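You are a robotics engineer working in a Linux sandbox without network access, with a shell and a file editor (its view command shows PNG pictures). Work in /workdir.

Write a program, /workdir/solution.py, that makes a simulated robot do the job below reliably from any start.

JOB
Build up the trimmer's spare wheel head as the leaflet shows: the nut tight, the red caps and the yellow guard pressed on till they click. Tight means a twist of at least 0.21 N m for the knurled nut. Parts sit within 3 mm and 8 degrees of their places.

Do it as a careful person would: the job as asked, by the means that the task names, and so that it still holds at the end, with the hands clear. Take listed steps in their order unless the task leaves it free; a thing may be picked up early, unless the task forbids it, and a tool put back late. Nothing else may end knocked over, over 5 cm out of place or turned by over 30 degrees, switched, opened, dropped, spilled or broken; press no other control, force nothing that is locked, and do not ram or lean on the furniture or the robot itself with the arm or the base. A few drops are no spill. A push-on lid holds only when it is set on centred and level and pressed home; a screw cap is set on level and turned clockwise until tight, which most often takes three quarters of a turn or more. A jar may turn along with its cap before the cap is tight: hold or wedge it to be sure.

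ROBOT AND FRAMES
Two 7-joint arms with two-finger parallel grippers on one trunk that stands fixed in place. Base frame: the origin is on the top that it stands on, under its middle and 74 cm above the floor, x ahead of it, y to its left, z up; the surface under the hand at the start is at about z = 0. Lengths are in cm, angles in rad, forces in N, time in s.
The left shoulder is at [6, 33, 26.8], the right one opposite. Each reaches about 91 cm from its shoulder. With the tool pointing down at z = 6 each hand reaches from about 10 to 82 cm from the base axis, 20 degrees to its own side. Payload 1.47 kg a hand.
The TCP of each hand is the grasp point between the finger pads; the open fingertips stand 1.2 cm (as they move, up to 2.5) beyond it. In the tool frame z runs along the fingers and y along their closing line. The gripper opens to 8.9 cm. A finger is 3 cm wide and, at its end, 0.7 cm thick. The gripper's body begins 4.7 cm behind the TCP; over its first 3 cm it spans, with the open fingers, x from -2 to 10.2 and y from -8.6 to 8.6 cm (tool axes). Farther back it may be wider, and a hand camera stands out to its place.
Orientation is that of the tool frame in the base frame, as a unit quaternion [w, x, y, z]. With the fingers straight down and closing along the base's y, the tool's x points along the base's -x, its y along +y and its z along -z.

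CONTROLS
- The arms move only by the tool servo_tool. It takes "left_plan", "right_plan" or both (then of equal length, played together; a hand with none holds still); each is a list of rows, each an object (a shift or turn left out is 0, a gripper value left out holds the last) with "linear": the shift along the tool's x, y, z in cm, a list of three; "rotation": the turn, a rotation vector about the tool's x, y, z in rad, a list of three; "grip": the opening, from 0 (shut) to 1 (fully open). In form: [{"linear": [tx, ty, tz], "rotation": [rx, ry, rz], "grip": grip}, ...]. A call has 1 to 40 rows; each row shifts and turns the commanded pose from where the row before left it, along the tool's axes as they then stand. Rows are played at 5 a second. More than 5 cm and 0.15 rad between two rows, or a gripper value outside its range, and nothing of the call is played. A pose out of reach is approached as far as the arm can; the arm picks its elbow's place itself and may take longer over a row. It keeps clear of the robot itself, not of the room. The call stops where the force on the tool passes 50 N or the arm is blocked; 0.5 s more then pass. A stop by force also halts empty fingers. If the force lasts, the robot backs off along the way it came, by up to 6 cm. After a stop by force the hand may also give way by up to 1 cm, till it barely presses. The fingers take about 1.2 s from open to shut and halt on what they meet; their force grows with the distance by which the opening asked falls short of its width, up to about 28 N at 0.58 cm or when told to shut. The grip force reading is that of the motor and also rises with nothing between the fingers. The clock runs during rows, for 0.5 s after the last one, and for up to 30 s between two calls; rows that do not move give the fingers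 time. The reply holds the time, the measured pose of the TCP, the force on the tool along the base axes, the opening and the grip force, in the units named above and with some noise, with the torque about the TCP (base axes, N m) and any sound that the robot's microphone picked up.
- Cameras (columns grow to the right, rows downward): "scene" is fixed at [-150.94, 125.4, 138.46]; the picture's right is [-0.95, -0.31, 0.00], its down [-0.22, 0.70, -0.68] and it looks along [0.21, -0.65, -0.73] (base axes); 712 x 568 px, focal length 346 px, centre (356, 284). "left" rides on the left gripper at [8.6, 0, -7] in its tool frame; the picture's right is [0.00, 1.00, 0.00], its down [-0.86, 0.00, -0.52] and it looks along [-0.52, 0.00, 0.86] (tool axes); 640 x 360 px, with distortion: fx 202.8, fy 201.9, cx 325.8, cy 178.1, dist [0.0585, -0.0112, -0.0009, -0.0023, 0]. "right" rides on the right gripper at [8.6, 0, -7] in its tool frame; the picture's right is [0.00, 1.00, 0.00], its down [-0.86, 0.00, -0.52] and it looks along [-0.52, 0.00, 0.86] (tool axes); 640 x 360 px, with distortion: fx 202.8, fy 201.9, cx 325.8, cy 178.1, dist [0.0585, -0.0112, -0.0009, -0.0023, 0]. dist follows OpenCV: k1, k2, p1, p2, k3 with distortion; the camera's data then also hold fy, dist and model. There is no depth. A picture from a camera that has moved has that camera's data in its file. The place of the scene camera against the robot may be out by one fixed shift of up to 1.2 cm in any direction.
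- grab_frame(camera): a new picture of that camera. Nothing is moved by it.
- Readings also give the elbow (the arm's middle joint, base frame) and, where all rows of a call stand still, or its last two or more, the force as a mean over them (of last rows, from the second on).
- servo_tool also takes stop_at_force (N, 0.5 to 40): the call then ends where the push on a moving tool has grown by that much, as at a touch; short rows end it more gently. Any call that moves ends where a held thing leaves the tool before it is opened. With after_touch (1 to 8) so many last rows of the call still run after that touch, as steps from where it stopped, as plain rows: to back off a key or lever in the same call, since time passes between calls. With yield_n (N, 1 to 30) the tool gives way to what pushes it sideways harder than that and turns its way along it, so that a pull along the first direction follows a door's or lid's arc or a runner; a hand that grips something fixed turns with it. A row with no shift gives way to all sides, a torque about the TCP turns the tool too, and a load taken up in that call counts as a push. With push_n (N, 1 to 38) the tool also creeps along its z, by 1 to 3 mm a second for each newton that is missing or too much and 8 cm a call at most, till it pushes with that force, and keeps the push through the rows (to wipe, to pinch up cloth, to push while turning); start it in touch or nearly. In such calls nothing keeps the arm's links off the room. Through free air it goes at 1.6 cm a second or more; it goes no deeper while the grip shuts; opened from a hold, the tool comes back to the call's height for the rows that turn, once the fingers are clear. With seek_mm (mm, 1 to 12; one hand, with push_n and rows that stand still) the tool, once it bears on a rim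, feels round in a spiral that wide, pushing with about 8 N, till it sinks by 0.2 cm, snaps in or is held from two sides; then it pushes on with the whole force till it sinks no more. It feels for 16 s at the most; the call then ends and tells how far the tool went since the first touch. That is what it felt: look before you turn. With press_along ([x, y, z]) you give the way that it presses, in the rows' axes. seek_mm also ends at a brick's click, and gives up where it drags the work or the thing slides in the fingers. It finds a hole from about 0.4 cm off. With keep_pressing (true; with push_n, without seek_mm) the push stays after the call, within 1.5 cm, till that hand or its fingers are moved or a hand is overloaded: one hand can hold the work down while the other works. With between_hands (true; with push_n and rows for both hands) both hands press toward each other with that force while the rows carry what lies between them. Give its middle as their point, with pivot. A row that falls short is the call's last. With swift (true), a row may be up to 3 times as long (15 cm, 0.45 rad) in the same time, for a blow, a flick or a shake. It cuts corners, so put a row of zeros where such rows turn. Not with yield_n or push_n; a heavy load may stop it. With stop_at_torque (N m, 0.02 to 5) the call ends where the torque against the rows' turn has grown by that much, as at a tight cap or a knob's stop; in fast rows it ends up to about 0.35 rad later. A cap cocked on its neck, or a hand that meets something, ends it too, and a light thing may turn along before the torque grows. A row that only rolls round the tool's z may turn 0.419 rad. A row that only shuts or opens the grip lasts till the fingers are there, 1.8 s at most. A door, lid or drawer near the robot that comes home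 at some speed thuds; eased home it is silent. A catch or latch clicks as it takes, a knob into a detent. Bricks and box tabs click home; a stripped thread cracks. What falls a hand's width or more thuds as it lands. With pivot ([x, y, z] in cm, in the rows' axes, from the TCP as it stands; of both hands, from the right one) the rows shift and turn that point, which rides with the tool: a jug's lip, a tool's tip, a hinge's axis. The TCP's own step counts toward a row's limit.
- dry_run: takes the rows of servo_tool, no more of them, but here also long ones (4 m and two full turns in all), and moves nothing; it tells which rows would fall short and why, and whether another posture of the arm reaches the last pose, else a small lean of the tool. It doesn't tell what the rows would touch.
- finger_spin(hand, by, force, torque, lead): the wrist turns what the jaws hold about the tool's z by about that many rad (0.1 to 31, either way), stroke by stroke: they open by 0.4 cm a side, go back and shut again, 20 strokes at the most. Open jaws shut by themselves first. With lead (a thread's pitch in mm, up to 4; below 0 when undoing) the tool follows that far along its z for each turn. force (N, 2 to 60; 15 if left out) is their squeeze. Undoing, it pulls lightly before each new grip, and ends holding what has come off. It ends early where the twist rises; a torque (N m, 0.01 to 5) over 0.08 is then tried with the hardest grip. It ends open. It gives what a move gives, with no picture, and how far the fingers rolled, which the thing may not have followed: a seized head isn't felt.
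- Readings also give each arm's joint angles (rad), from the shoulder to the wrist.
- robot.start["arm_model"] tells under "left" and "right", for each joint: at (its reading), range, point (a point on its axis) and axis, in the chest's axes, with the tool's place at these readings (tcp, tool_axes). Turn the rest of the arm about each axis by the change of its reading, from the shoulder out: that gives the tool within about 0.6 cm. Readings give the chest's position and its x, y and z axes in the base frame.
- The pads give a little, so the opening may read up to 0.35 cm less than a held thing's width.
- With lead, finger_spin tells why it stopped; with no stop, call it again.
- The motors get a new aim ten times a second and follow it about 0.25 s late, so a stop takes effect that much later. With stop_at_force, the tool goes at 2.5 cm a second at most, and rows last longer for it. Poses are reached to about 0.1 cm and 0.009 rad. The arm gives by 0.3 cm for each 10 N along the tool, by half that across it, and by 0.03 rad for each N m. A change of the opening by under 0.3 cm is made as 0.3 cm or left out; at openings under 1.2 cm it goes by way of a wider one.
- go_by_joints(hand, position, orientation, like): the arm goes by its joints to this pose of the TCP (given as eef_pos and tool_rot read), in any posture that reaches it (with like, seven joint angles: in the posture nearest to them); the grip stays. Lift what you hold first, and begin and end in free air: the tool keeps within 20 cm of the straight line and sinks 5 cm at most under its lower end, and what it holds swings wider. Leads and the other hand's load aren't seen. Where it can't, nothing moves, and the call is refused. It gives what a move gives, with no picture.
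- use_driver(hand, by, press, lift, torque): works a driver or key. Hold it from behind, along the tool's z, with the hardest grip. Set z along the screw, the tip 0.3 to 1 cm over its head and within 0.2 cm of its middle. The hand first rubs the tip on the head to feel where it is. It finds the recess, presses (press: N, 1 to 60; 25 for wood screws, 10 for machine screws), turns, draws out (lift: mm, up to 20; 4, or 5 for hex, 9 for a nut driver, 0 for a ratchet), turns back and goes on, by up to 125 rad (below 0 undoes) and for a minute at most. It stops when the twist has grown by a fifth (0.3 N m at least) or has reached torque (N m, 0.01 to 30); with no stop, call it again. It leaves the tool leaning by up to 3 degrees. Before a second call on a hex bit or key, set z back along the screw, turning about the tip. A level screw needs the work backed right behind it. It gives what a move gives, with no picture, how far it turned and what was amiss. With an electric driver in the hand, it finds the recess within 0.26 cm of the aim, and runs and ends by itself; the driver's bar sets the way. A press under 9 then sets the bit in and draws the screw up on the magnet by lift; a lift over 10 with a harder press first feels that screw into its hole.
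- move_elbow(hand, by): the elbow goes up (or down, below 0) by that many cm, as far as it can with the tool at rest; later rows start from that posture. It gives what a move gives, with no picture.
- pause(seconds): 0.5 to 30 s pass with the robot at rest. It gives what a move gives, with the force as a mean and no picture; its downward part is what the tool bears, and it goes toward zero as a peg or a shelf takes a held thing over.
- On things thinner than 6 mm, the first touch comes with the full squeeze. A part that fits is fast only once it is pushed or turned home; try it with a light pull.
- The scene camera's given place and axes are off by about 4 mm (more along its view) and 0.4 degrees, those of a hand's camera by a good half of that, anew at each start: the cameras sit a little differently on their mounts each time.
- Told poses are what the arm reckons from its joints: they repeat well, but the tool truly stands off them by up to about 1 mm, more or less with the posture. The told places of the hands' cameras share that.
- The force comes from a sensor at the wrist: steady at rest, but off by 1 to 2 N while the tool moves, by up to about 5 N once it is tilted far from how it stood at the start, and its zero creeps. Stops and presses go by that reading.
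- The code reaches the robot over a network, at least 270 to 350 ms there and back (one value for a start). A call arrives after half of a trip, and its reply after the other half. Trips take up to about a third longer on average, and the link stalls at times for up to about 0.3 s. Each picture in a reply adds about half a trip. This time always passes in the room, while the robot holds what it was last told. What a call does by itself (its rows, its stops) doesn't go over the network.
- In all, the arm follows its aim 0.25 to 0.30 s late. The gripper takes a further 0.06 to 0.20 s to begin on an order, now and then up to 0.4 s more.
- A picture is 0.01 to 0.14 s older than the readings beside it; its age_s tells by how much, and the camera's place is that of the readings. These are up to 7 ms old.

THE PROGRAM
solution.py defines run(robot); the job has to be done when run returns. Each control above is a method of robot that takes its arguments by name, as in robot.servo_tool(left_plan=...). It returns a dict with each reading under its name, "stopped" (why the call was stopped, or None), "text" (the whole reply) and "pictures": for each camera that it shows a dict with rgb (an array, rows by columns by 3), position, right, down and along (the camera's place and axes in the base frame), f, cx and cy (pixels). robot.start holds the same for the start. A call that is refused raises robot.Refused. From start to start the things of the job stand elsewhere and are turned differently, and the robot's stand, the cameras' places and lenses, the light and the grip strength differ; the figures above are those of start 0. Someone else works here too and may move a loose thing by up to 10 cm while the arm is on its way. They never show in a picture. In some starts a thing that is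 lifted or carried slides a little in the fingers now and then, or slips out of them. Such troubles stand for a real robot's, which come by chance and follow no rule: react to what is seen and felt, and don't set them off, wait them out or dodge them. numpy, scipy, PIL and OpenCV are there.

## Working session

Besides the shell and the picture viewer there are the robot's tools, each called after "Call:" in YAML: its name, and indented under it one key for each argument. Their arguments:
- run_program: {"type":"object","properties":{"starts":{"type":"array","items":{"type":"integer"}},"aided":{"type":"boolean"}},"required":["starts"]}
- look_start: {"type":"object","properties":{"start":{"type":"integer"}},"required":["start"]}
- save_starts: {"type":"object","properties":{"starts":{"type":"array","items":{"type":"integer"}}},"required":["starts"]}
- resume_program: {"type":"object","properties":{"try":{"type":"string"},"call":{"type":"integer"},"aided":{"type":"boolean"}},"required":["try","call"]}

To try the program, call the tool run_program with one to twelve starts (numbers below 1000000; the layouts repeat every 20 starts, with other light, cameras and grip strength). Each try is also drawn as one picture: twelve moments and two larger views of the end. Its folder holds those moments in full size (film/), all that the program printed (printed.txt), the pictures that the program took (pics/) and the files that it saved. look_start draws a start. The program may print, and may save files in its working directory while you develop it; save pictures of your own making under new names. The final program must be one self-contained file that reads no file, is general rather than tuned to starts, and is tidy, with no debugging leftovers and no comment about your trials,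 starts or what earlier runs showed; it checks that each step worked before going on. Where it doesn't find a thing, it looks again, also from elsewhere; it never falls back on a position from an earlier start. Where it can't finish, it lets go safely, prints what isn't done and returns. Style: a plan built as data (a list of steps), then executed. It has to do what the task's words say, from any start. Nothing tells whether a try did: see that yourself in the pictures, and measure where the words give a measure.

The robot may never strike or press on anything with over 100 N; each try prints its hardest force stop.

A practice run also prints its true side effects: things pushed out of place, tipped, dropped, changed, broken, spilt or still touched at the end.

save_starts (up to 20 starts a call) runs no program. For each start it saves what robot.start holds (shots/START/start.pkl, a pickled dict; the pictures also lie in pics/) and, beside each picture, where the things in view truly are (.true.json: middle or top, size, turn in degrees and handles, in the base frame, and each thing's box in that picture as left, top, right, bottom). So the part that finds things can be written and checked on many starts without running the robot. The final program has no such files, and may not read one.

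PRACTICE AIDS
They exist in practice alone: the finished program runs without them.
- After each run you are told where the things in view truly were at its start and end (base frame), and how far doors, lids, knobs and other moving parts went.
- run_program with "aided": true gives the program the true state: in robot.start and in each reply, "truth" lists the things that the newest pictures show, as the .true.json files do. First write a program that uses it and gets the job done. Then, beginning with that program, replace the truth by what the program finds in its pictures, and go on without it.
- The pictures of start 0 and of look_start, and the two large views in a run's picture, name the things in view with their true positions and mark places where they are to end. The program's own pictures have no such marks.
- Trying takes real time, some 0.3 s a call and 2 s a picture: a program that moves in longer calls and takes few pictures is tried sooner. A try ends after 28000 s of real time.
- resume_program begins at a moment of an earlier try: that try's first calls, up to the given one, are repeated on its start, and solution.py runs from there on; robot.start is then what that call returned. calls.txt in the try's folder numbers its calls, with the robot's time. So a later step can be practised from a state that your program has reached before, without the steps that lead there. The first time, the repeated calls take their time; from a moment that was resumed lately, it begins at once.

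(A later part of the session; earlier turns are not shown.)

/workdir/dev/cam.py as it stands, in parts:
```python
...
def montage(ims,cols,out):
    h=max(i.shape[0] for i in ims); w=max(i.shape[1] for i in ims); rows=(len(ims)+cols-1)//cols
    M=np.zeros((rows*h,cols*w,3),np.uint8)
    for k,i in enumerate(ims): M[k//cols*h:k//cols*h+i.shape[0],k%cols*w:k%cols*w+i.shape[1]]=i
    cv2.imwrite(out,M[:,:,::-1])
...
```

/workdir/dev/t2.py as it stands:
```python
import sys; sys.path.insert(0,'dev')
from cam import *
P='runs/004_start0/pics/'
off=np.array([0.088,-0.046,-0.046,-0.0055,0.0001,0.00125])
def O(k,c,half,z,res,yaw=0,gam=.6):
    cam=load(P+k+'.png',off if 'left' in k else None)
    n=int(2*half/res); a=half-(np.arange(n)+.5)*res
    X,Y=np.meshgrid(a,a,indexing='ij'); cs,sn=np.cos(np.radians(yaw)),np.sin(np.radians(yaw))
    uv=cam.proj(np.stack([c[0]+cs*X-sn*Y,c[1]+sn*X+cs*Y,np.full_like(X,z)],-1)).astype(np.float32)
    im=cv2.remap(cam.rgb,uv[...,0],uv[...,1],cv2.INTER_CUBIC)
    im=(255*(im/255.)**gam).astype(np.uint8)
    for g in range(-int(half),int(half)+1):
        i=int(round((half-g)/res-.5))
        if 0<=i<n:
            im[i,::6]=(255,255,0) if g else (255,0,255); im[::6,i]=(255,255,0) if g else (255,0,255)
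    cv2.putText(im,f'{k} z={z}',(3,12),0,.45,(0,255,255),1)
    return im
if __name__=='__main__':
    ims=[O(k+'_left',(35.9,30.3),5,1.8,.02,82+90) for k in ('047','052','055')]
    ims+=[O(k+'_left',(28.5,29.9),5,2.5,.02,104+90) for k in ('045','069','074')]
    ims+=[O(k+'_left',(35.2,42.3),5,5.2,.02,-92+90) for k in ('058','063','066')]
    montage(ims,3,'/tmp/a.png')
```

Call:
run_program:
  starts: [0]
  aided: true

```text
start 0: the program ran to its end; ended at 141 s after 98 calls; force stops 0; side effects: none; picture: runs/005_start0/film.png
truly, at the start (base frame, cm): flanged bush middle [36.6, -26.3, 1.9], turned -84.0 degrees; dust shield middle [35.9, 30.3, 2.6], turned 82.0 degrees; spare feed wheel middle [36.1, -20.2, 1.5], turned -166.0 degrees; spare pinch wheel middle [36.2, -15.0, 1.5], turned -94.0 degrees; edge guide middle [28.5, 29.9, 1.7], turned 104.0 degrees; spindle cap middle [28.5, 38.7, 1.7], turned 148.0 degrees; knurled nut middle [29.9, -20.0, 1.7], turned -94.0 degrees; finger guard middle [35.2, 42.3, 3.1], turned -92.0 degrees; wheel board middle [30.3, -20.6, 0.5], turned -94.0 degrees; wheel head leaflet middle [59.8, 8.2, 13.3], turned -91.0 degrees; head casting middle [33.0, 7.0, 3.7], turned -90.0 degrees; guard board middle [30.2, 36.3, 0.8], turned -92.0 degrees
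truly, at the end (base frame, cm): flanged bush middle [36.6, -26.3, 1.9], turned -84.0 degrees; dust shield middle [35.9, 30.3, 2.6], turned 82.0 degrees; spare feed wheel middle [36.1, -20.2, 1.5], turned -166.0 degrees; spare pinch wheel middle [36.2, -15.0, 1.5], turned -94.0 degrees; edge guide middle [28.5, 29.9, 1.7], turned 104.0 degrees; knurled nut middle [29.9, -20.0, 1.7], turned -94.0 degrees; finger guard middle [35.2, 42.3, 3.1], turned -92.0 degrees; head casting middle [33.0, 7.0, 3.7], turned -90.0 degrees; wheel head leaflet middle [59.8, 8.2, 13.3], turned -91.0 degrees; guard board middle [30.2, 36.3, 0.8], turned -92.0 degrees; wheel board middle [30.3, -20.6, 0.5], turned -94.0 degrees
 row 12 (left hand): the force on the tool changed by as much as was asked; the commanded pose now lies on the row's line, as far along as the tool got
touch 0.2 89.5 [44.01 19.94  2.52] [0. 0. 0.] [-0.1, -0.6, 0.5] 1.8 0.1

   90.9 [44.02 19.94  2.52] [0. 0. 0.] [-0.1, -0.1, 0.2] 1.8 0.0
move left [44. 20.  4.] err [-0.01 -0.03 -0.05] [0. 0. 0.] t 92.2 pics [] F [-0.1, 0.0, -0.2]
move left [44.  20.   3.5] err [-0.05 -0.06  0.05] [0. 0. 0.] t 94.8 pics [] F [0.2, -0.1, -0.3]
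STOP stopped in row 13 (left hand): the force on the tool changed by as much as was asked; the commanded pose now lies on the row's line, as far along as the tool got
touch 0.4 98.2 [44.03 19.97  2.45] [0. 0. 0.] [-0.3, 0.2, -0.1] 3.6 0.0

   99.6 [44.03 19.98  2.45] [0. 0. 0.] [0.0, -0.1, 0.0] 3.6 0.1
move left [44. 20.  4.] err [-0.12 -0.01  0.03] [0. 0. 0.] t 100.7 pics [] F [-0.2, -0.2, -0.4]
move left [44.  20.   3.5] err [ 0.06  0.04 -0.03] [0. 0. 0.] t 103.4 pics [] F [-0.3, 0.2, -0.1]
STOP stopped in row 15 (left hand): the force on the tool changed by as much as was asked; the commanded pose now lies on the row's line, as far along as the tool got
touch 0.6 107.2 [44.03 20.02  2.23] [0. 0. 0.] [0.2, -0.2, 0.3] 5.28 0.3

   108.5 [44.02 20.02  2.23] [0. 0. 0.] [0.1, -0.3, 0.1] 5.28 0.6
move left [44. 20.  4.] err [-0.08  0.05 -0.06] [0. 0. 0.] t 109.6 pics [] F [-0.1, 0.1, -0.3]
move left [44.  20.   3.5] err [ 0.03 -0.02 -0.03] [0. 0. 0.] t 112.1 pics [] F [-0.2, 0.1, 0.0]
STOP stopped in row 19 (left hand): the force on the tool changed by as much as was asked; the commanded pose now lies on the row's line, as far along as the tool got
touch 0.8 116.7 [43.99 19.94  1.84] [0. 0. 0.] [0.0, 0.0, 0.5] 7.08 0.3

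   118.1 [43.99 19.95  1.84] [0. 0. 0.] [0.0, -0.2, 0.3] 7.08 0.0
move left [44. 20.  4.] err [ 0.    0.07 -0.04] [ 0.   -0.11  0.  ] t 119.1 pics [] F [0.1, 0.0, -0.2]
move left [44.  20.   3.5] err [-0.05 -0.06  0.01] [0. 0. 0.] t 121.7 pics [] F [0.0, 0.0, -0.1]
STOP stopped in row 26 (left hand): the force on the tool changed by as much as was asked; the commanded pose now lies on the row's line, as far along as the tool got
touch 1 127.7 [44.01 20.01  1.25] [0. 0. 0.] [-0.1, -0.2, 0.5] 8.87 0.2

   129.1 [44.01 20.02  1.25] [0. 0. 0.] [-0.2, -0.3, 0.1] 8.87 0.2
move left [44. 20.  4.] err [-0.02 -0.02 -0.05] [-0.11 -0.11  0.  ] t 130.2 pics [] F [0.2, 0.3, 0.1]
move right [ 42. -35.  14.] err [-0.01  0.02  0.02] [-0.11  0.11  0.11] t 132.7 pics [] F [0.0, 0.2, -0.1]
```

```bash
cd /workdir; cat runs/005_start0/printed.txt | cut -c1-260; ls runs/005_start0/pics
```

```text
move right [ 35. -35.  25.] err [0.13 0.04 0.11] [-0.11  0.11  0.11] t 2.7 pics [] F [-0.2, 0.3, -0.1]
move left [33.  7. 14.] err [0.04 0.02 0.06] [0.23 0.   0.  ] t 5.3 pics [] F [-0.3, -0.2, 0.1]
still 6.6 [33.04  7.03 14.06] [0. 0. 0.] [-0.2, -0.2, -0.1] 8.87 0.0
still 7.9 [33.04  7.03 14.06] [0. 0. 0.] [-0.3, 0.0, -0.1] 8.87 0.1
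still 9.3 [33.04  7.03 14.06] [0. 0. 0.] [-0.2, -0.1, -0.1] 8.87 0.0
pause 11.1 [33.04  7.03 14.06] [0. 0. 0.] [-0.4, 0.0, -0.2] 8.87 0.1
x+.03 12.2 [33.04  7.03 14.06] [0. 0. 0.] [-0.3, 0.0, -0.2] 8.87 0.0
x+.03 13.3 [33.04  7.03 14.06] [0. 0. 0.] [-0.1, -0.1, 0.0] 8.87 0.1
x+.03 14.4 [33.04  7.03 14.06] [0. 0. 0.] [-0.3, -0.2, 0.2] 8.87 0.1
x+.03 15.5 [33.15  7.06 14.04] [0. 0. 0.] [-0.2, -0.1, -0.1] 8.87 0.2
x+.03 16.6 [33.15  7.05 14.05] [0. 0. 0.] [-0.3, 0.0, -0.1] 8.87 0.1
x+.03 17.6 [33.15  7.05 14.05] [0. 0. 0.] [-0.1, 0.2, 0.1] 8.87 0.0
x-.03 18.7 [33.15  7.05 14.04] [0. 0. 0.] [-0.1, 0.1, 0.1] 8.87 0.1
x-.03 19.8 [33.15  7.05 14.05] [0. 0. 0.] [-0.4, 0.0, -0.1] 8.87 0.1
x-.03 20.9 [33.15  7.05 14.05] [0. 0. 0.] [-0.4, 0.2, -0.1] 8.87 0.0
x-.03 22.0 [33.02  7.03 14.05] [0. 0. 0.] [-0.3, 0.2, -0.1] 8.87 0.0
x-.03 23.1 [33.02  7.03 14.05] [0. 0. 0.] [-0.3, 0.2, 0.1] 8.87 0.0
x-.03 24.2 [33.02  7.03 14.05] [0. 0. 0.] [-0.1, 0.1, 0.0] 8.87 0.1
y+.03 25.2 [33.02  7.03 14.05] [0. 0. 0.] [-0.2, 0.2, -0.2] 8.87 0.0
y+.03 26.4 [33.02  7.03 14.05] [0. 0. 0.] [-0.3, 0.0, -0.1] 8.87 0.0
y+.03 27.4 [32.99  7.13 14.05] [0. 0. 0.] [-0.2, 0.1, -0.1] 8.87 0.0
y+.03 28.5 [32.99  7.13 14.05] [0. 0. 0.] [-0.4, 0.1, 0.0] 8.87 0.1
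y+.03 29.6 [32.99  7.13 14.05] [0. 0. 0.] [-0.3, 0.1, -0.4] 8.87 0.0
z-.5 30.8 [32.98  7.22 13.52] [0. 0. 0.] [-0.2, 0.1, -0.1] 8.87 0.1
z-.5 31.8 [32.98  7.16 13.  ] [0. 0. 0.] [-0.1, 0.2, -0.4] 8.87 0.1
z-.5 32.9 [32.98  7.19 12.58] [0. 0. 0.] [0.2, 0.1, -0.3] 8.87 0.1
z-.5 34.0 [33.    7.16 12.01] [0. 0. 0.] [-0.3, 0.1, 0.1] 8.87 0.0
z-.5 35.1 [32.98  7.18 11.53] [0.11 0.   0.  ] [-0.2, 0.0, 0.2] 8.87 0.1
z+1 36.9 [32.96  7.17 12.5 ] [0. 0. 0.] [0.1, -0.1, 0.1] 8.87 0.1
z+1 38.5 [32.99  7.14 13.61] [0. 0. 0.] [-0.4, 0.0, -0.2] 8.87 0.0
z+1 40.2 [32.99  7.2  14.6 ] [0. 0. 0.] [-0.2, 0.0, -0.1] 8.87 0.1
z-.5 guarded 41.5 [32.99  7.18 13.99] [0. 0. 0.] [-0.1, 0.1, -0.1] 8.87 0.0
z-.5 guarded 42.8 [33.02  7.18 13.56] [0. 0. 0.] [-0.1, -0.2, -0.1] 8.87 0.1
z-.5 guarded 44.1 [32.98  7.17 13.1 ] [0. 0. 0.] [-0.1, 0.0, -0.3] 8.87 0.0
z-.5 guarded 45.4 [32.97  7.19 12.49] [0.11 0.11 0.  ] [-0.2, 0.1, 0.0] 8.87 0.0
y+4 47.3 [32.99 11.18 12.57] [0. 0. 0.] [-0.1, -0.1, 0.1] 8.87 0.1
y-4 49.2 [33.01  7.14 12.54] [0. 0. 0.] [0.2, 0.1, -0.2] 8.87 0.1
y+4 51.0 [33.02 11.13 12.57] [0. 0. 0.] [0.1, 0.0, -0.3] 8.87 0.2
y-4 52.9 [32.98  7.23 12.54] [0. 0. 0.] [0.1, 0.1, -0.1] 8.87 0.1
y+4 54.8 [32.96 11.2  12.57] [0. 0. 0.] [-0.3, -0.1, -0.1] 8.87 0.2
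y-4 56.7 [32.97  7.18 12.53] [0. 0. 0.] [-0.3, -0.2, 0.0] 8.87 0.1
move left [33.  7. 16.] err [-0.04  0.    0.03] [0. 0. 0.] t 57.8 pics [] F [-0.2, 0.2, -0.4]
move left [42. 20. 14.] err [ 0.09  0.05 -0.02] [-0.11  0.11  0.  ] t 59.4 pics [] F [0.2, 0.1, 0.0]
grip 1 60.6 [42.05 20.01 13.96] [0. 0. 0.] [0.0, 0.0, 0.1] 8.87 0.1
grip 0.8 62.5 [42.05 20.01 13.96] [0. 0. 0.] [0.0, 0.1, 0.0] 7.08 0.1
grip 0.6 64.8 [42.05 20.   13.95] [0. 0. 0.] [0.0, 0.0, 0.2] 5.28 0.1
grip 0.45 66.6 [42.05 20.   13.95] [0. 0. 0.] [-0.1, 0.1, 0.1] 4.0 0.0
grip 0.3 68.7 [42.05 20.   13.95] [0. 0. 0.] [0.1, -0.1, -0.2] 2.67 0.1
grip 0.2 70.7 [42.05 20.   13.94] [0. 0. 0.] [0.1, 0.0, 0.1] 1.8 0.1
grip 0.1 72.5 [42.05 20.   13.94] [0. 0. 0.] [0.1, 0.2, -0.2] 0.81 0.0
grip 0 74.6 [42.05 20.   13.94] [0. 0. 0.] [-0.1, -0.1, -0.1] 0.0 22.5
move left [44.  20.   3.5] err [-0.03 -0.01  0.01] [0.   0.23 0.  ] t 77.8 pics [] F [-0.1, 0.2, 0.0]
STOP stopped in row 13 (left hand): the force on the tool changed by as much as was asked; the commanded pose now lies on the row's line, as far along as the tool got
touch 0 81.3 [44.02 20.01  2.44] [0. 0. 0.] [-0.5, 0.4, 0.4] 0.0 23.0
time: 81.3
left_eef_pos: [44.02, 20.01, 2.44]
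left_tool_rot: [0.0, 0.0, 1.0, 0.0]
left_contact_force: [-0.5, 0.4, 0.4]
left_moment: [-0.03, -0.02, 0.0]
left_finger_gap: 0.0
left_grasp_force: 23.0
left
   82.7 [44.02 20.    2.44] [0. 0. 0.] [0.1, 0.2, -0.2] 0.0 22.4
move left [44. 20.  4.] err [-0.07  0.08 -0.06] [0. 0. 0.] t 83.8 pics [] F [0.1, -0.1, 0.1]
move left [44.  20.   3.5] err [ 0.05 -0.02  0.06] [0. 0. 0.] t 86.3 pics [] F [0.1, 0.0, -0.1]
STOP stopped in row 12 (left hand): the force on the tool changed by as much as was asked; the commanded pose now lies on the row's line, as far along as the tool got
touch 0.2 89.5 [44.01 19.94  2.52] [0. 0. 0.] [-0.1, -0.6, 0.5] 1.8 0.1

   90.9 [44.02 19.94  2.52] [0. 0. 0.] [-0.1, -0.1, 0.2] 1.8 0.0
move left [44. 20.  4.] err [-0.01 -0.03 -0.05] [0. 0. 0.] t 92.2 pics [] F [-0.1, 0.0, -0.2]
move left [44.  20.   3.5] err [-0.05 -0.06  0.05] [0. 0. 0.] t 94.8 pics [] F [0.2, -0.1, -0.3]
STOP stopped in row 13 (left hand): the force on the tool changed by as much as was asked; the commanded pose now lies on the row's line, as far along as the tool got
touch 0.4 98.2 [44.03 19.97  2.45] [0. 0. 0.] [-0.3, 0.2, -0.1] 3.6 0.0

   99.6 [44.03 19.98  2.45] [0. 0. 0.] [0.0, -0.1, 0.0] 3.6 0.1
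move left [44. 20.  4.] err [-0.12 -0.01  0.03] [0. 0. 0.] t 100.7 pics [] F [-0.2, -0.2, -0.4]
move left [44.  20.   3.5] err [ 0.06  0.04 -0.03] [0. 0. 0.] t 103.4 pics [] F [-0.3, 0.2, -0.1]
STOP stopped in row 15 (left hand): the force on the tool changed by as much as was asked; the commanded pose now lies on the row's line, as far along as the tool got
touch 0.6 107.2 [44.03 20.02  2.23] [0. 0. 0.] [0.2, -0.2, 0.3] 5.28 0.3

   108.5 [44.02 20.02  2.23] [0. 0. 0.] [0.1, -0.3, 0.1] 5.28 0.6
move left [44. 20.  4.] err [-0.08  0.05 -0.06] [0. 0. 0.] t 109.6 pics [] F [-0.1, 0.1, -0.3]
move left [44.  20.   3.5] err [ 0.03 -0.02 -0.03] [0. 0. 0.] t 112.1 pics [] F [-0.2, 0.1, 0.0]
STOP stopped in row 19 (left hand): the force on the tool changed by as much as was asked; the commanded pose now lies on the row's line, as far along as the tool got
touch 0.8 116.7 [43.99 19.94  1.84] [0. 0. 0.] [0.0, 0.0, 0.5] 7.08 0.3

   118.1 [43.99 19.95  1.84] [0. 0. 0.] [0.0, -0.2, 0.3] 7.08 0.0
move left [44. 20.  4.] err [ 0.    0.07 -0.04] [ 0.   -0.11  0.  ] t 119.1 pics [] F [0.1, 0.0, -0.2]
move left [44.  20.   3.5] err [-0.05 -0.06  0.01] [0. 0. 0.] t 121.7 pics [] F [0.0, 0.0, -0.1]
STOP stopped in row 26 (left hand): the force on the tool changed by as much as was asked; the commanded pose now lies on the row's line, as far along as the tool got
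touch 1 127.7 [44.01 20.01  1.25] [0. 0. 0.] [-0.1, -0.2, 0.5] 8.87 0.2

   129.1 [44.01 20.02  1.25] [0. 0. 0.] [-0.2, -0.3, 0.1] 8.87 0.2
move left [44. 20.  4.] err [-0.02 -0.02 -0.05] [-0.11 -0.11  0.  ] t 130.2 pics [] F [0.2, 0.3, 0.1]
move right [ 42. -35.  14.] err [-0.01  0.02  0.02] [-0.11  0.11  0.11] t 132.7 pics [] F [0.0, 0.2, -0.1]
000_left.json
000_left.png
000_right.json
000_right.png
000_scene.json
000_scene.png
056_left.json
056_left.png
058_left.json
058_left.png
060_left.json
060_left.png
063_left.json
063_left.png
065_left.json
065_left.png
067_left.json
067_left.png
070_left.json
070_left.png
072_left.json
072_left.png
113_right.json
113_right.png
116_right.json
116_right.png
118_right.json
118_right.png
120_right.json
120_right.png
```

```bash
cd /workdir; cat > dev/t3.py <<'EOF'
import sys; sys.path.insert(0,'dev')
from t2 import *
ims=[O(k+'_left',(35.2,42.3),5,z,.025,-92+90) for z in (2.0,2.2) for k in ('061','063','047','088')]
ims+=[O(k+'_left',(33,7),10,z,.05,0) for z in (4.4,) for k in ('022','032','037','042')]
ims+=[O(k+'_left',(33,7),10,z,.05,0) for z in (1.6,) for k in ('022','029','037','042')]
montage(ims,4,'/tmp/a.png')
ims=[]
for s in range(20):
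    ims.append(cv2.resize(np.vstack([cv2.imread(f'shots/{s}/pics/000_{c}.png')[:130][::-1,::-1,::-1] for c in ('left','right')]),None,fx=.65,fy=.65,interpolation=cv2.INTER_AREA))
montage(ims,4,'/tmp/b.png')
EOF
python3 dev/t3.py
```

```text
(no output)
```

View /tmp/a.png

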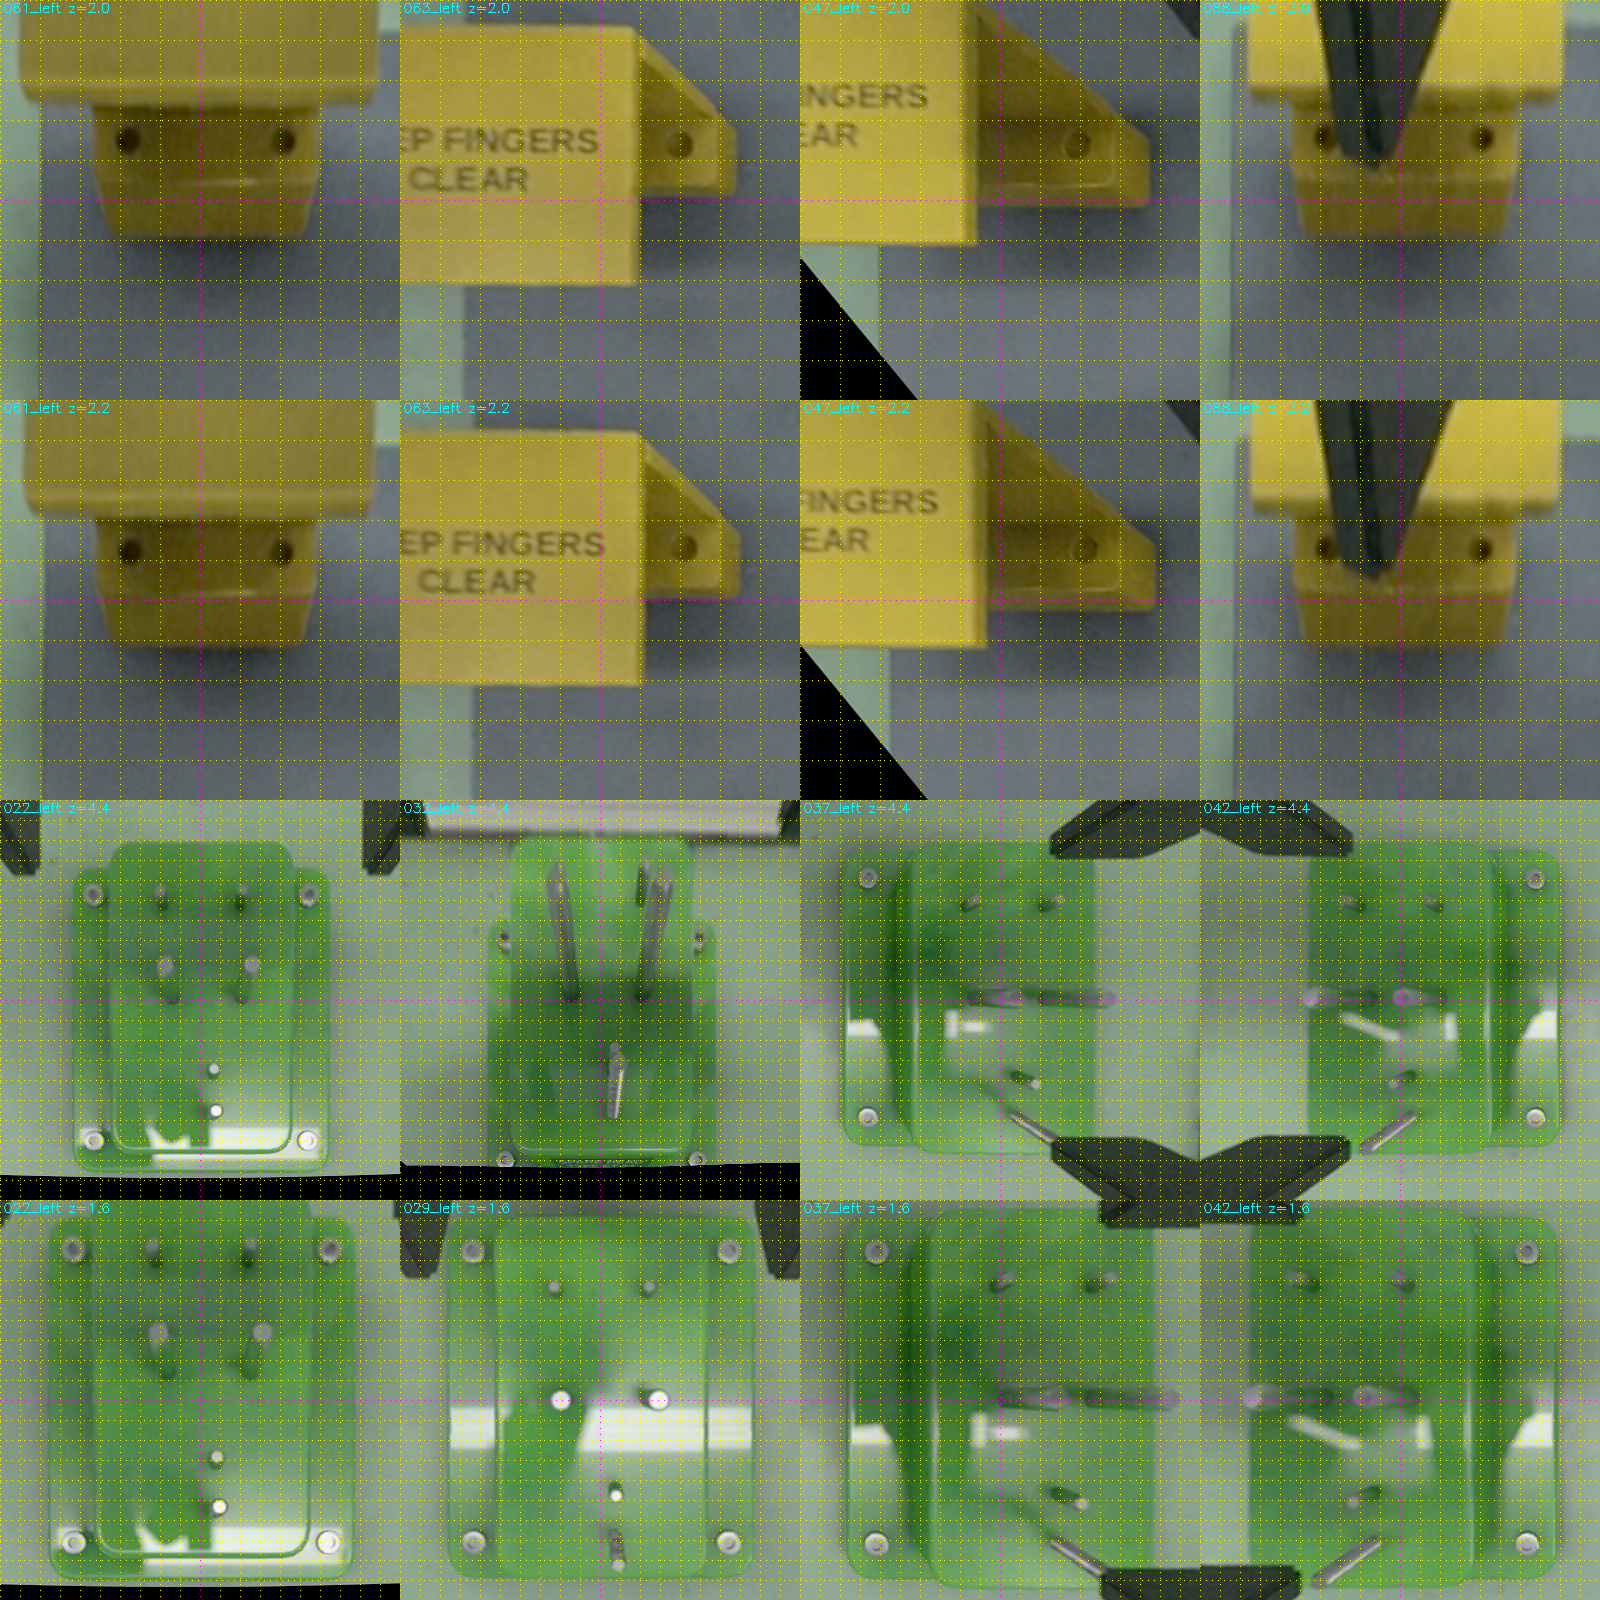

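View /tmp/b.png

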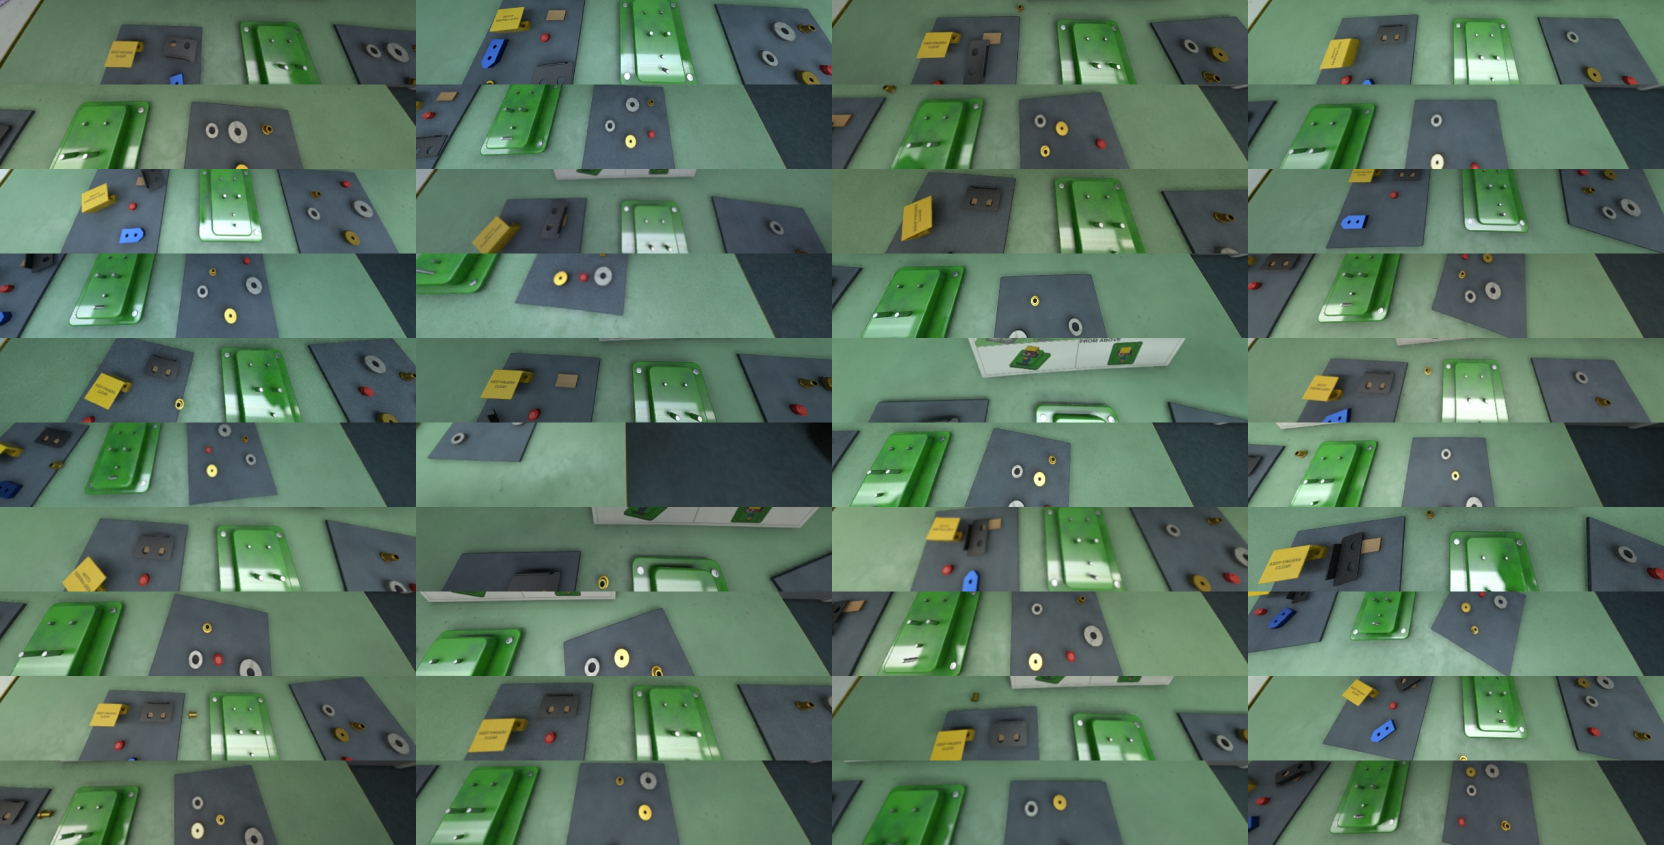

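```bash
cd /workdir; cat > dev/lib1.py <<'EOF'
import numpy as np, json, pickle
from scipy.spatial.transform import Rotation as Rot
DOWN = np.array([[-1.,0,0],[0,1,0],[0,0,-1]])
def Rz(a): return Rot.from_rotvec([0,0,np.radians(a)]).as_matrix()
def Ry(a): return Rot.from_rotvec([0,np.radians(a),0]).as_matrix()
def q2R(q): return Rot.from_quat([q[1],q[2],q[3],q[0]]).as_matrix()
def down(yaw=0., pitch=0.): return Rz(yaw)@Ry(-pitch)@DOWN
def tip(gap): return 1.23+np.sqrt(5.5**2-(gap/2-.888)**2)-4.204
class Arm:
    def __init__(s,robot,h):
        s.r=robot; s.h=h; s.last=robot.start; s.p,s.R=s.pose(); s.yaw=0.; s.pitch=0.
    def pose(s): return np.array(s.last[s.h+'_eef_pos'],float), q2R(s.last[s.h+'_tool_rot'])
    def show(s,tag):
        p,R=s.pose(); h=s.h; L=s.last
        extra=[l for l in L['text'].split('\n') if not l.startswith(('time','left_','right_','chest','left joints','right joints'))]
        print(f"{tag:14s} t={L['time']} p={p} dr={np.round(np.degrees(Rot.from_matrix(R@s.R.T).as_rotvec()),1)} F={L[h+'_contact_force']} M={L[h+'_moment']} gap={L[h+'_finger_gap']} gf={L[h+'_grasp_force']}",[e[:300] for e in extra] or '')
    def servo(s,rows,**k):
        for i in range(0,len(rows),40):
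            s.last=s.r.servo_tool(**{s.h+'_plan':rows[i:i+40]},**k)
            if s.last['stopped']: break
        return s.last
    def move(s,p,yaw=None,pitch=None,step=4.,gap=None,**k):
        p=np.array(p,float); yaw=s.yaw if yaw is None else yaw; pitch=s.pitch if pitch is None else pitch
        n=max(1,int(np.ceil(max(np.linalg.norm(p-s.p)/step,np.hypot(yaw-s.yaw,pitch-s.pitch)/8))))
        rows=[];P,R=s.p,s.R
        for i in range(1,n+1):
            f=i/n; P1=s.p+(p-s.p)*f; R1=down(s.yaw+(yaw-s.yaw)*f,s.pitch+(pitch-s.pitch)*f)
            rows.append({'linear':(R.T@(P1-P)).tolist(),'rotation':Rot.from_matrix(R.T@R1).as_rotvec().tolist()}); P,R=P1,R1
            if gap is not None: rows[-1]['grip']=min(1,gap/8.87)
        s.servo(rows,**k); s.p,s.R,s.yaw,s.pitch=P,R,yaw,pitch
        if s.last['stopped'] or 'push_n' in k: s.sync()
        elif np.linalg.norm(s.pose()[0]-p)>.3: s.show('FAR'); s.sync()
        return s.last
    def sync(s):
        s.p=s.pose()[0]
    def grip(s,gap): s.servo([{'grip':min(1,gap/8.87)}])
    def grab(s): 
        r=s.r.grab_frame(camera=s.h); s.truth=r.get('truth'); return r
def near(truth,name,xy):
    c=[t for t in truth if t['name']==name]
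    return min(c,key=lambda t:np.hypot(t['centre'][0]-xy[0],t['centre'][1]-xy[1])) if c else None
EOF
cat dev/lib1.py > solution.py; cat >> solution.py <<'EOF'
def run(robot):
    A={h:Arm(robot,h) for h in ('left','right')}
    T=robot.start['truth']; C=np.array(near(T,'head casting',(0,0))['centre'][:2])
    A['right'].move([32,-30,22]); A['left'].move([30,28,22]); T=A['left'].grab()['truth']+A['right'].grab()['truth']+T
    steps=[('left','flanged bush',(16,22),(0,1.45),4.4,(0,0),0,1.3,.7,7.4,90),
           ('right','flanged bush',(36,-26),(0,-2.0),4.4,(0,0),0,1.3,.7,7.4,0),
           ('left','dust shield',(0,0),(.88,-.275),4.7,(2.15,0),90,.2,.8,7.4,None),
           ('right','spare feed wheel',(0,0),(0,1.45),4.9,(0,0),-90,3.9,.5,7.4,-90),
           ('right','spare pinch wheel',(0,0),(0,-2.0),4.9,(0,0),-90,2.7,.5,7.4,0),
           ('left','spindle cap',(28,38),(0,1.45),6.4,(0,0),0,1.7,.45,7.4,0),
           ('right','spindle cap',(27,-15),(0,-2.0),6.4,(0,0),0,1.7,.45,7.4,0),
           ('left','edge guide',(0,0),(-4.59,-.56),4.4,(-.3,0),0,2.6,.4,7.3,None),
           ('right','knurled nut',(0,0),(-5.82,-.56),6.0,(0,0),0,2.8,.4,7.3,0),
           ('left','finger guard',(0,0),(3.1,0),4.4,(1.2,0),0,5.6,2.0,5.4,None)]
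    for h,name,hint,xy,zs,g,yaw,w,th,ztop,pyaw in steps:
        a=A[h]; t=near(T,name,hint); c=np.array(t['centre'][:2]); z0=t['foot_top_z'][0]; oy=t['yaw']+90
        print('=====',name,t)
        if pyaw is None:
            pyaw=(yaw+oy+40)%360-40
            if pyaw>280: pyaw-=180; yaw+=180
            gw=Rz(oy)[:2,:2]@g
        else: gw=np.zeros(2)
        a.move([*(c+gw),14],pyaw,gap=w+1.6)
        a.move([*(c+gw),z0+th+tip(w)+2]); a.move([*(c+gw),z0+th+tip(w)],step=.5,stop_at_force=5); a.show('down')
        a.grip(0); a.show('shut'); 
        zg=a.pose()[0][2]-z0
        a.move([*(c+gw),14]); a.show('lifted')
        P=C+xy+g
        a.move([*P,14],yaw); a.move([*P,ztop+zg+.6]); print(near(a.grab()['truth'],name,P)); a.show('above')
        a.move([*P,zs+zg-.4],step=.1,stop_at_force=4); a.show('in'); print('bottom z',a.pose()[0][2]-zg)
        if a.pose()[0][2]-zg>zs+.3 and 'nut' not in name:
            a.servo([{}]*3,push_n=10,seek_mm=4); a.sync(); a.show('seek'); print('bottom z',a.pose()[0][2]-zg)
        if 'cap' in name or 'guard' in name:
            for f in (10,20,30):
                a.servo([{}]*5,push_n=f); a.sync(); a.show('push %d'%f); print('bottom z',a.pose()[0][2]-zg)
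        if 'nut' in name:
            print(near(a.grab()['truth'],name,P))
            for i in range(5):
                a.last=robot.finger_spin(hand=h,by=20,force=15,torque=.3,lead=1.0); a.show('spin'); print(near(a.grab()['truth'],name,P))
            a.p,a.R=a.pose()
        a.grip(w+.6); a.show('open')
        a.move([*a.p[:2],14]); print(near(a.grab()['truth'],name,P))
        a.move([C[0],C[1]+(28 if h=='left' else -28),16],0)
EOF
```

```text
(no output)
```

Call:
run_program:
  starts: [0]
  aided: true

```text
start 0: the program crashed; ended at 516 s after 142 calls; force stops 0; side effects: none; picture: runs/006_start0/film.png
truly, at the start (base frame, cm): flanged bush middle [36.6, -26.3, 1.9], turned -84.0 degrees; dust shield middle [35.9, 30.3, 2.6], turned 82.0 degrees; spare feed wheel middle [36.1, -20.2, 1.5], turned -166.0 degrees; spare pinch wheel middle [36.2, -15.0, 1.5], turned -94.0 degrees; edge guide middle [28.5, 29.9, 1.7], turned 104.0 degrees; spindle cap middle [28.5, 38.7, 1.7], turned 148.0 degrees; knurled nut middle [29.9, -20.0, 1.7], turned -94.0 degrees; finger guard middle [35.2, 42.3, 3.1], turned -92.0 degrees; wheel board middle [30.3, -20.6, 0.5], turned -94.0 degrees; wheel head leaflet middle [59.8, 8.2, 13.3], turned -91.0 degrees; head casting middle [33.0, 7.0, 3.7], turned -90.0 degrees; guard board middle [30.2, 36.3, 0.8], turned -92.0 degrees
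truly, at the end (base frame, cm): flanged bush middle [16.1, 21.7, 1.0], turned -46.0 degrees; dust shield middle [33.9, 6.8, 5.9], turned -93.0 degrees; spare feed wheel middle [33.2, 8.4, 5.7], turned -167.0 degrees; spare pinch wheel middle [33.0, 5.0, 5.9], turned 175.0 degrees; edge guide middle [28.3, 6.5, 5.4], turned -90.0 degrees; spindle cap middle [33.0, 5.0, 7.4], turned -151.0 degrees; spindle cap middle [33.0, 8.4, 7.5], turned 147.0 degrees; knurled nut middle [27.2, 6.4, 7.0], turned -19.0 degrees; finger guard middle [35.2, 42.3, 3.1], turned -92.0 degrees; head casting middle [33.0, 7.0, 3.7], turned -90.0 degrees; guard board middle [30.2, 36.3, 0.8], turned -92.0 degrees; wheel board middle [30.3, -20.5, 0.5], turned -94.0 degrees; wheel head leaflet middle [59.8, 8.2, 13.3], turned -91.0 degrees
entre': [27.2, 6.4, 7.4], 'size': [2.8, 2.8, 1.6], 'yaw': -166.0, 'tilt': 0, 'foot_top_z': [6.6, 8.2]}
spin           t=430.2 p=[27.06  6.29  9.52] dr=[ 0.  -3.3 91.8] F=[-0.3, 0.4, 0.5] M=[-0.06, -0.06, 0.0] gap=4.15 gf=0.1 ['fingers rolled: 16.057', 'strokes: 6']
{'name': 'knurled nut', 'centre': [27.2, 6.4, 7.1], 'size': [2.8, 2.8, 1.6], 'yaw': -13.0, 'tilt': 0, 'foot_top_z': [6.3, 7.9]}
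spin           t=476.3 p=[27.09  6.32  9.33] dr=[  2.7   0.8 -92.8] F=[-0.4, 0.3, 0.3] M=[-0.06, -0.06, 0.0] gap=4.15 gf=0.0 ['fingers rolled: 6.318', 'strokes: 5', 'stopped: the twist at the wrist rose to the torque asked for']
{'name': 'knurled nut', 'centre': [27.2, 6.4, 7.0], 'size': [2.8, 2.8, 1.6], 'yaw': -17.0, 'tilt': 0, 'foot_top_z': [6.2, 7.8]}
spin           t=489.4 p=[27.11  6.34  9.3 ] dr=[  2.4   1.2 -94.7] F=[-0.2, 0.4, 0.4] M=[-0.08, -0.05, 0.01] gap=4.15 gf=0.0 ['fingers rolled: 0.0', 'strokes: 2', 'stopped: the twist at the wrist rose to the torque asked for']
{'name': 'knurled nut', 'centre': [27.2, 6.4, 7.0], 'size': [2.8, 2.8, 1.6], 'yaw': -18.0, 'tilt': 0, 'foot_top_z': [6.2, 7.8]}
spin           t=513.7 p=[27.02  6.28  9.27] dr=[   2.4    2.4 -157.7] F=[-0.3, 0.5, 0.2] M=[-0.08, -0.06, -0.02] gap=4.15 gf=0.2 ['fingers rolled: 1.03', 'strokes: 4', 'stopped: the twist at the wrist rose to the torque asked for']
{'name': 'knurled nut', 'centre': [27.2, 6.4, 7.0], 'size': [2.8, 2.8, 1.6], 'yaw': -19.0, 'tilt': 0, 'foot_top_z': [6.2, 7.8]}
open           t=515.4 p=[27.02  6.28  9.26] dr=[0. 0. 0.] F=[-0.4, 0.6, 0.0] M=[-0.09, -0.07, -0.01] gap=3.36 gf=0.0 
Traceback (most recent call last):
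  File "solution.py", line 83, in run
    a.move([*a.p[:2],14]); print(near(a.grab()['truth'],name,P))
    ~~~~~~^^^^^^^^^^^^^^^
  File "solution.py", line 30, in move
    s.servo(rows,**k); s.p,s.R,s.yaw,s.pitch=P,R,yaw,pitch
    ~~~~~~~^^^^^^^^^^
  File "solution.py", line 19, in servo
    s.last=s.r.servo_tool(**{s.h+'_plan':rows[i:i+40]},**k)
           ~~~~~~~~~~~~~~^^^^^^^^^^^^^^^^^^^^^^^^^^^^^^^^^^
Refused: row 1 steps farther than a row can; nothing moved
```

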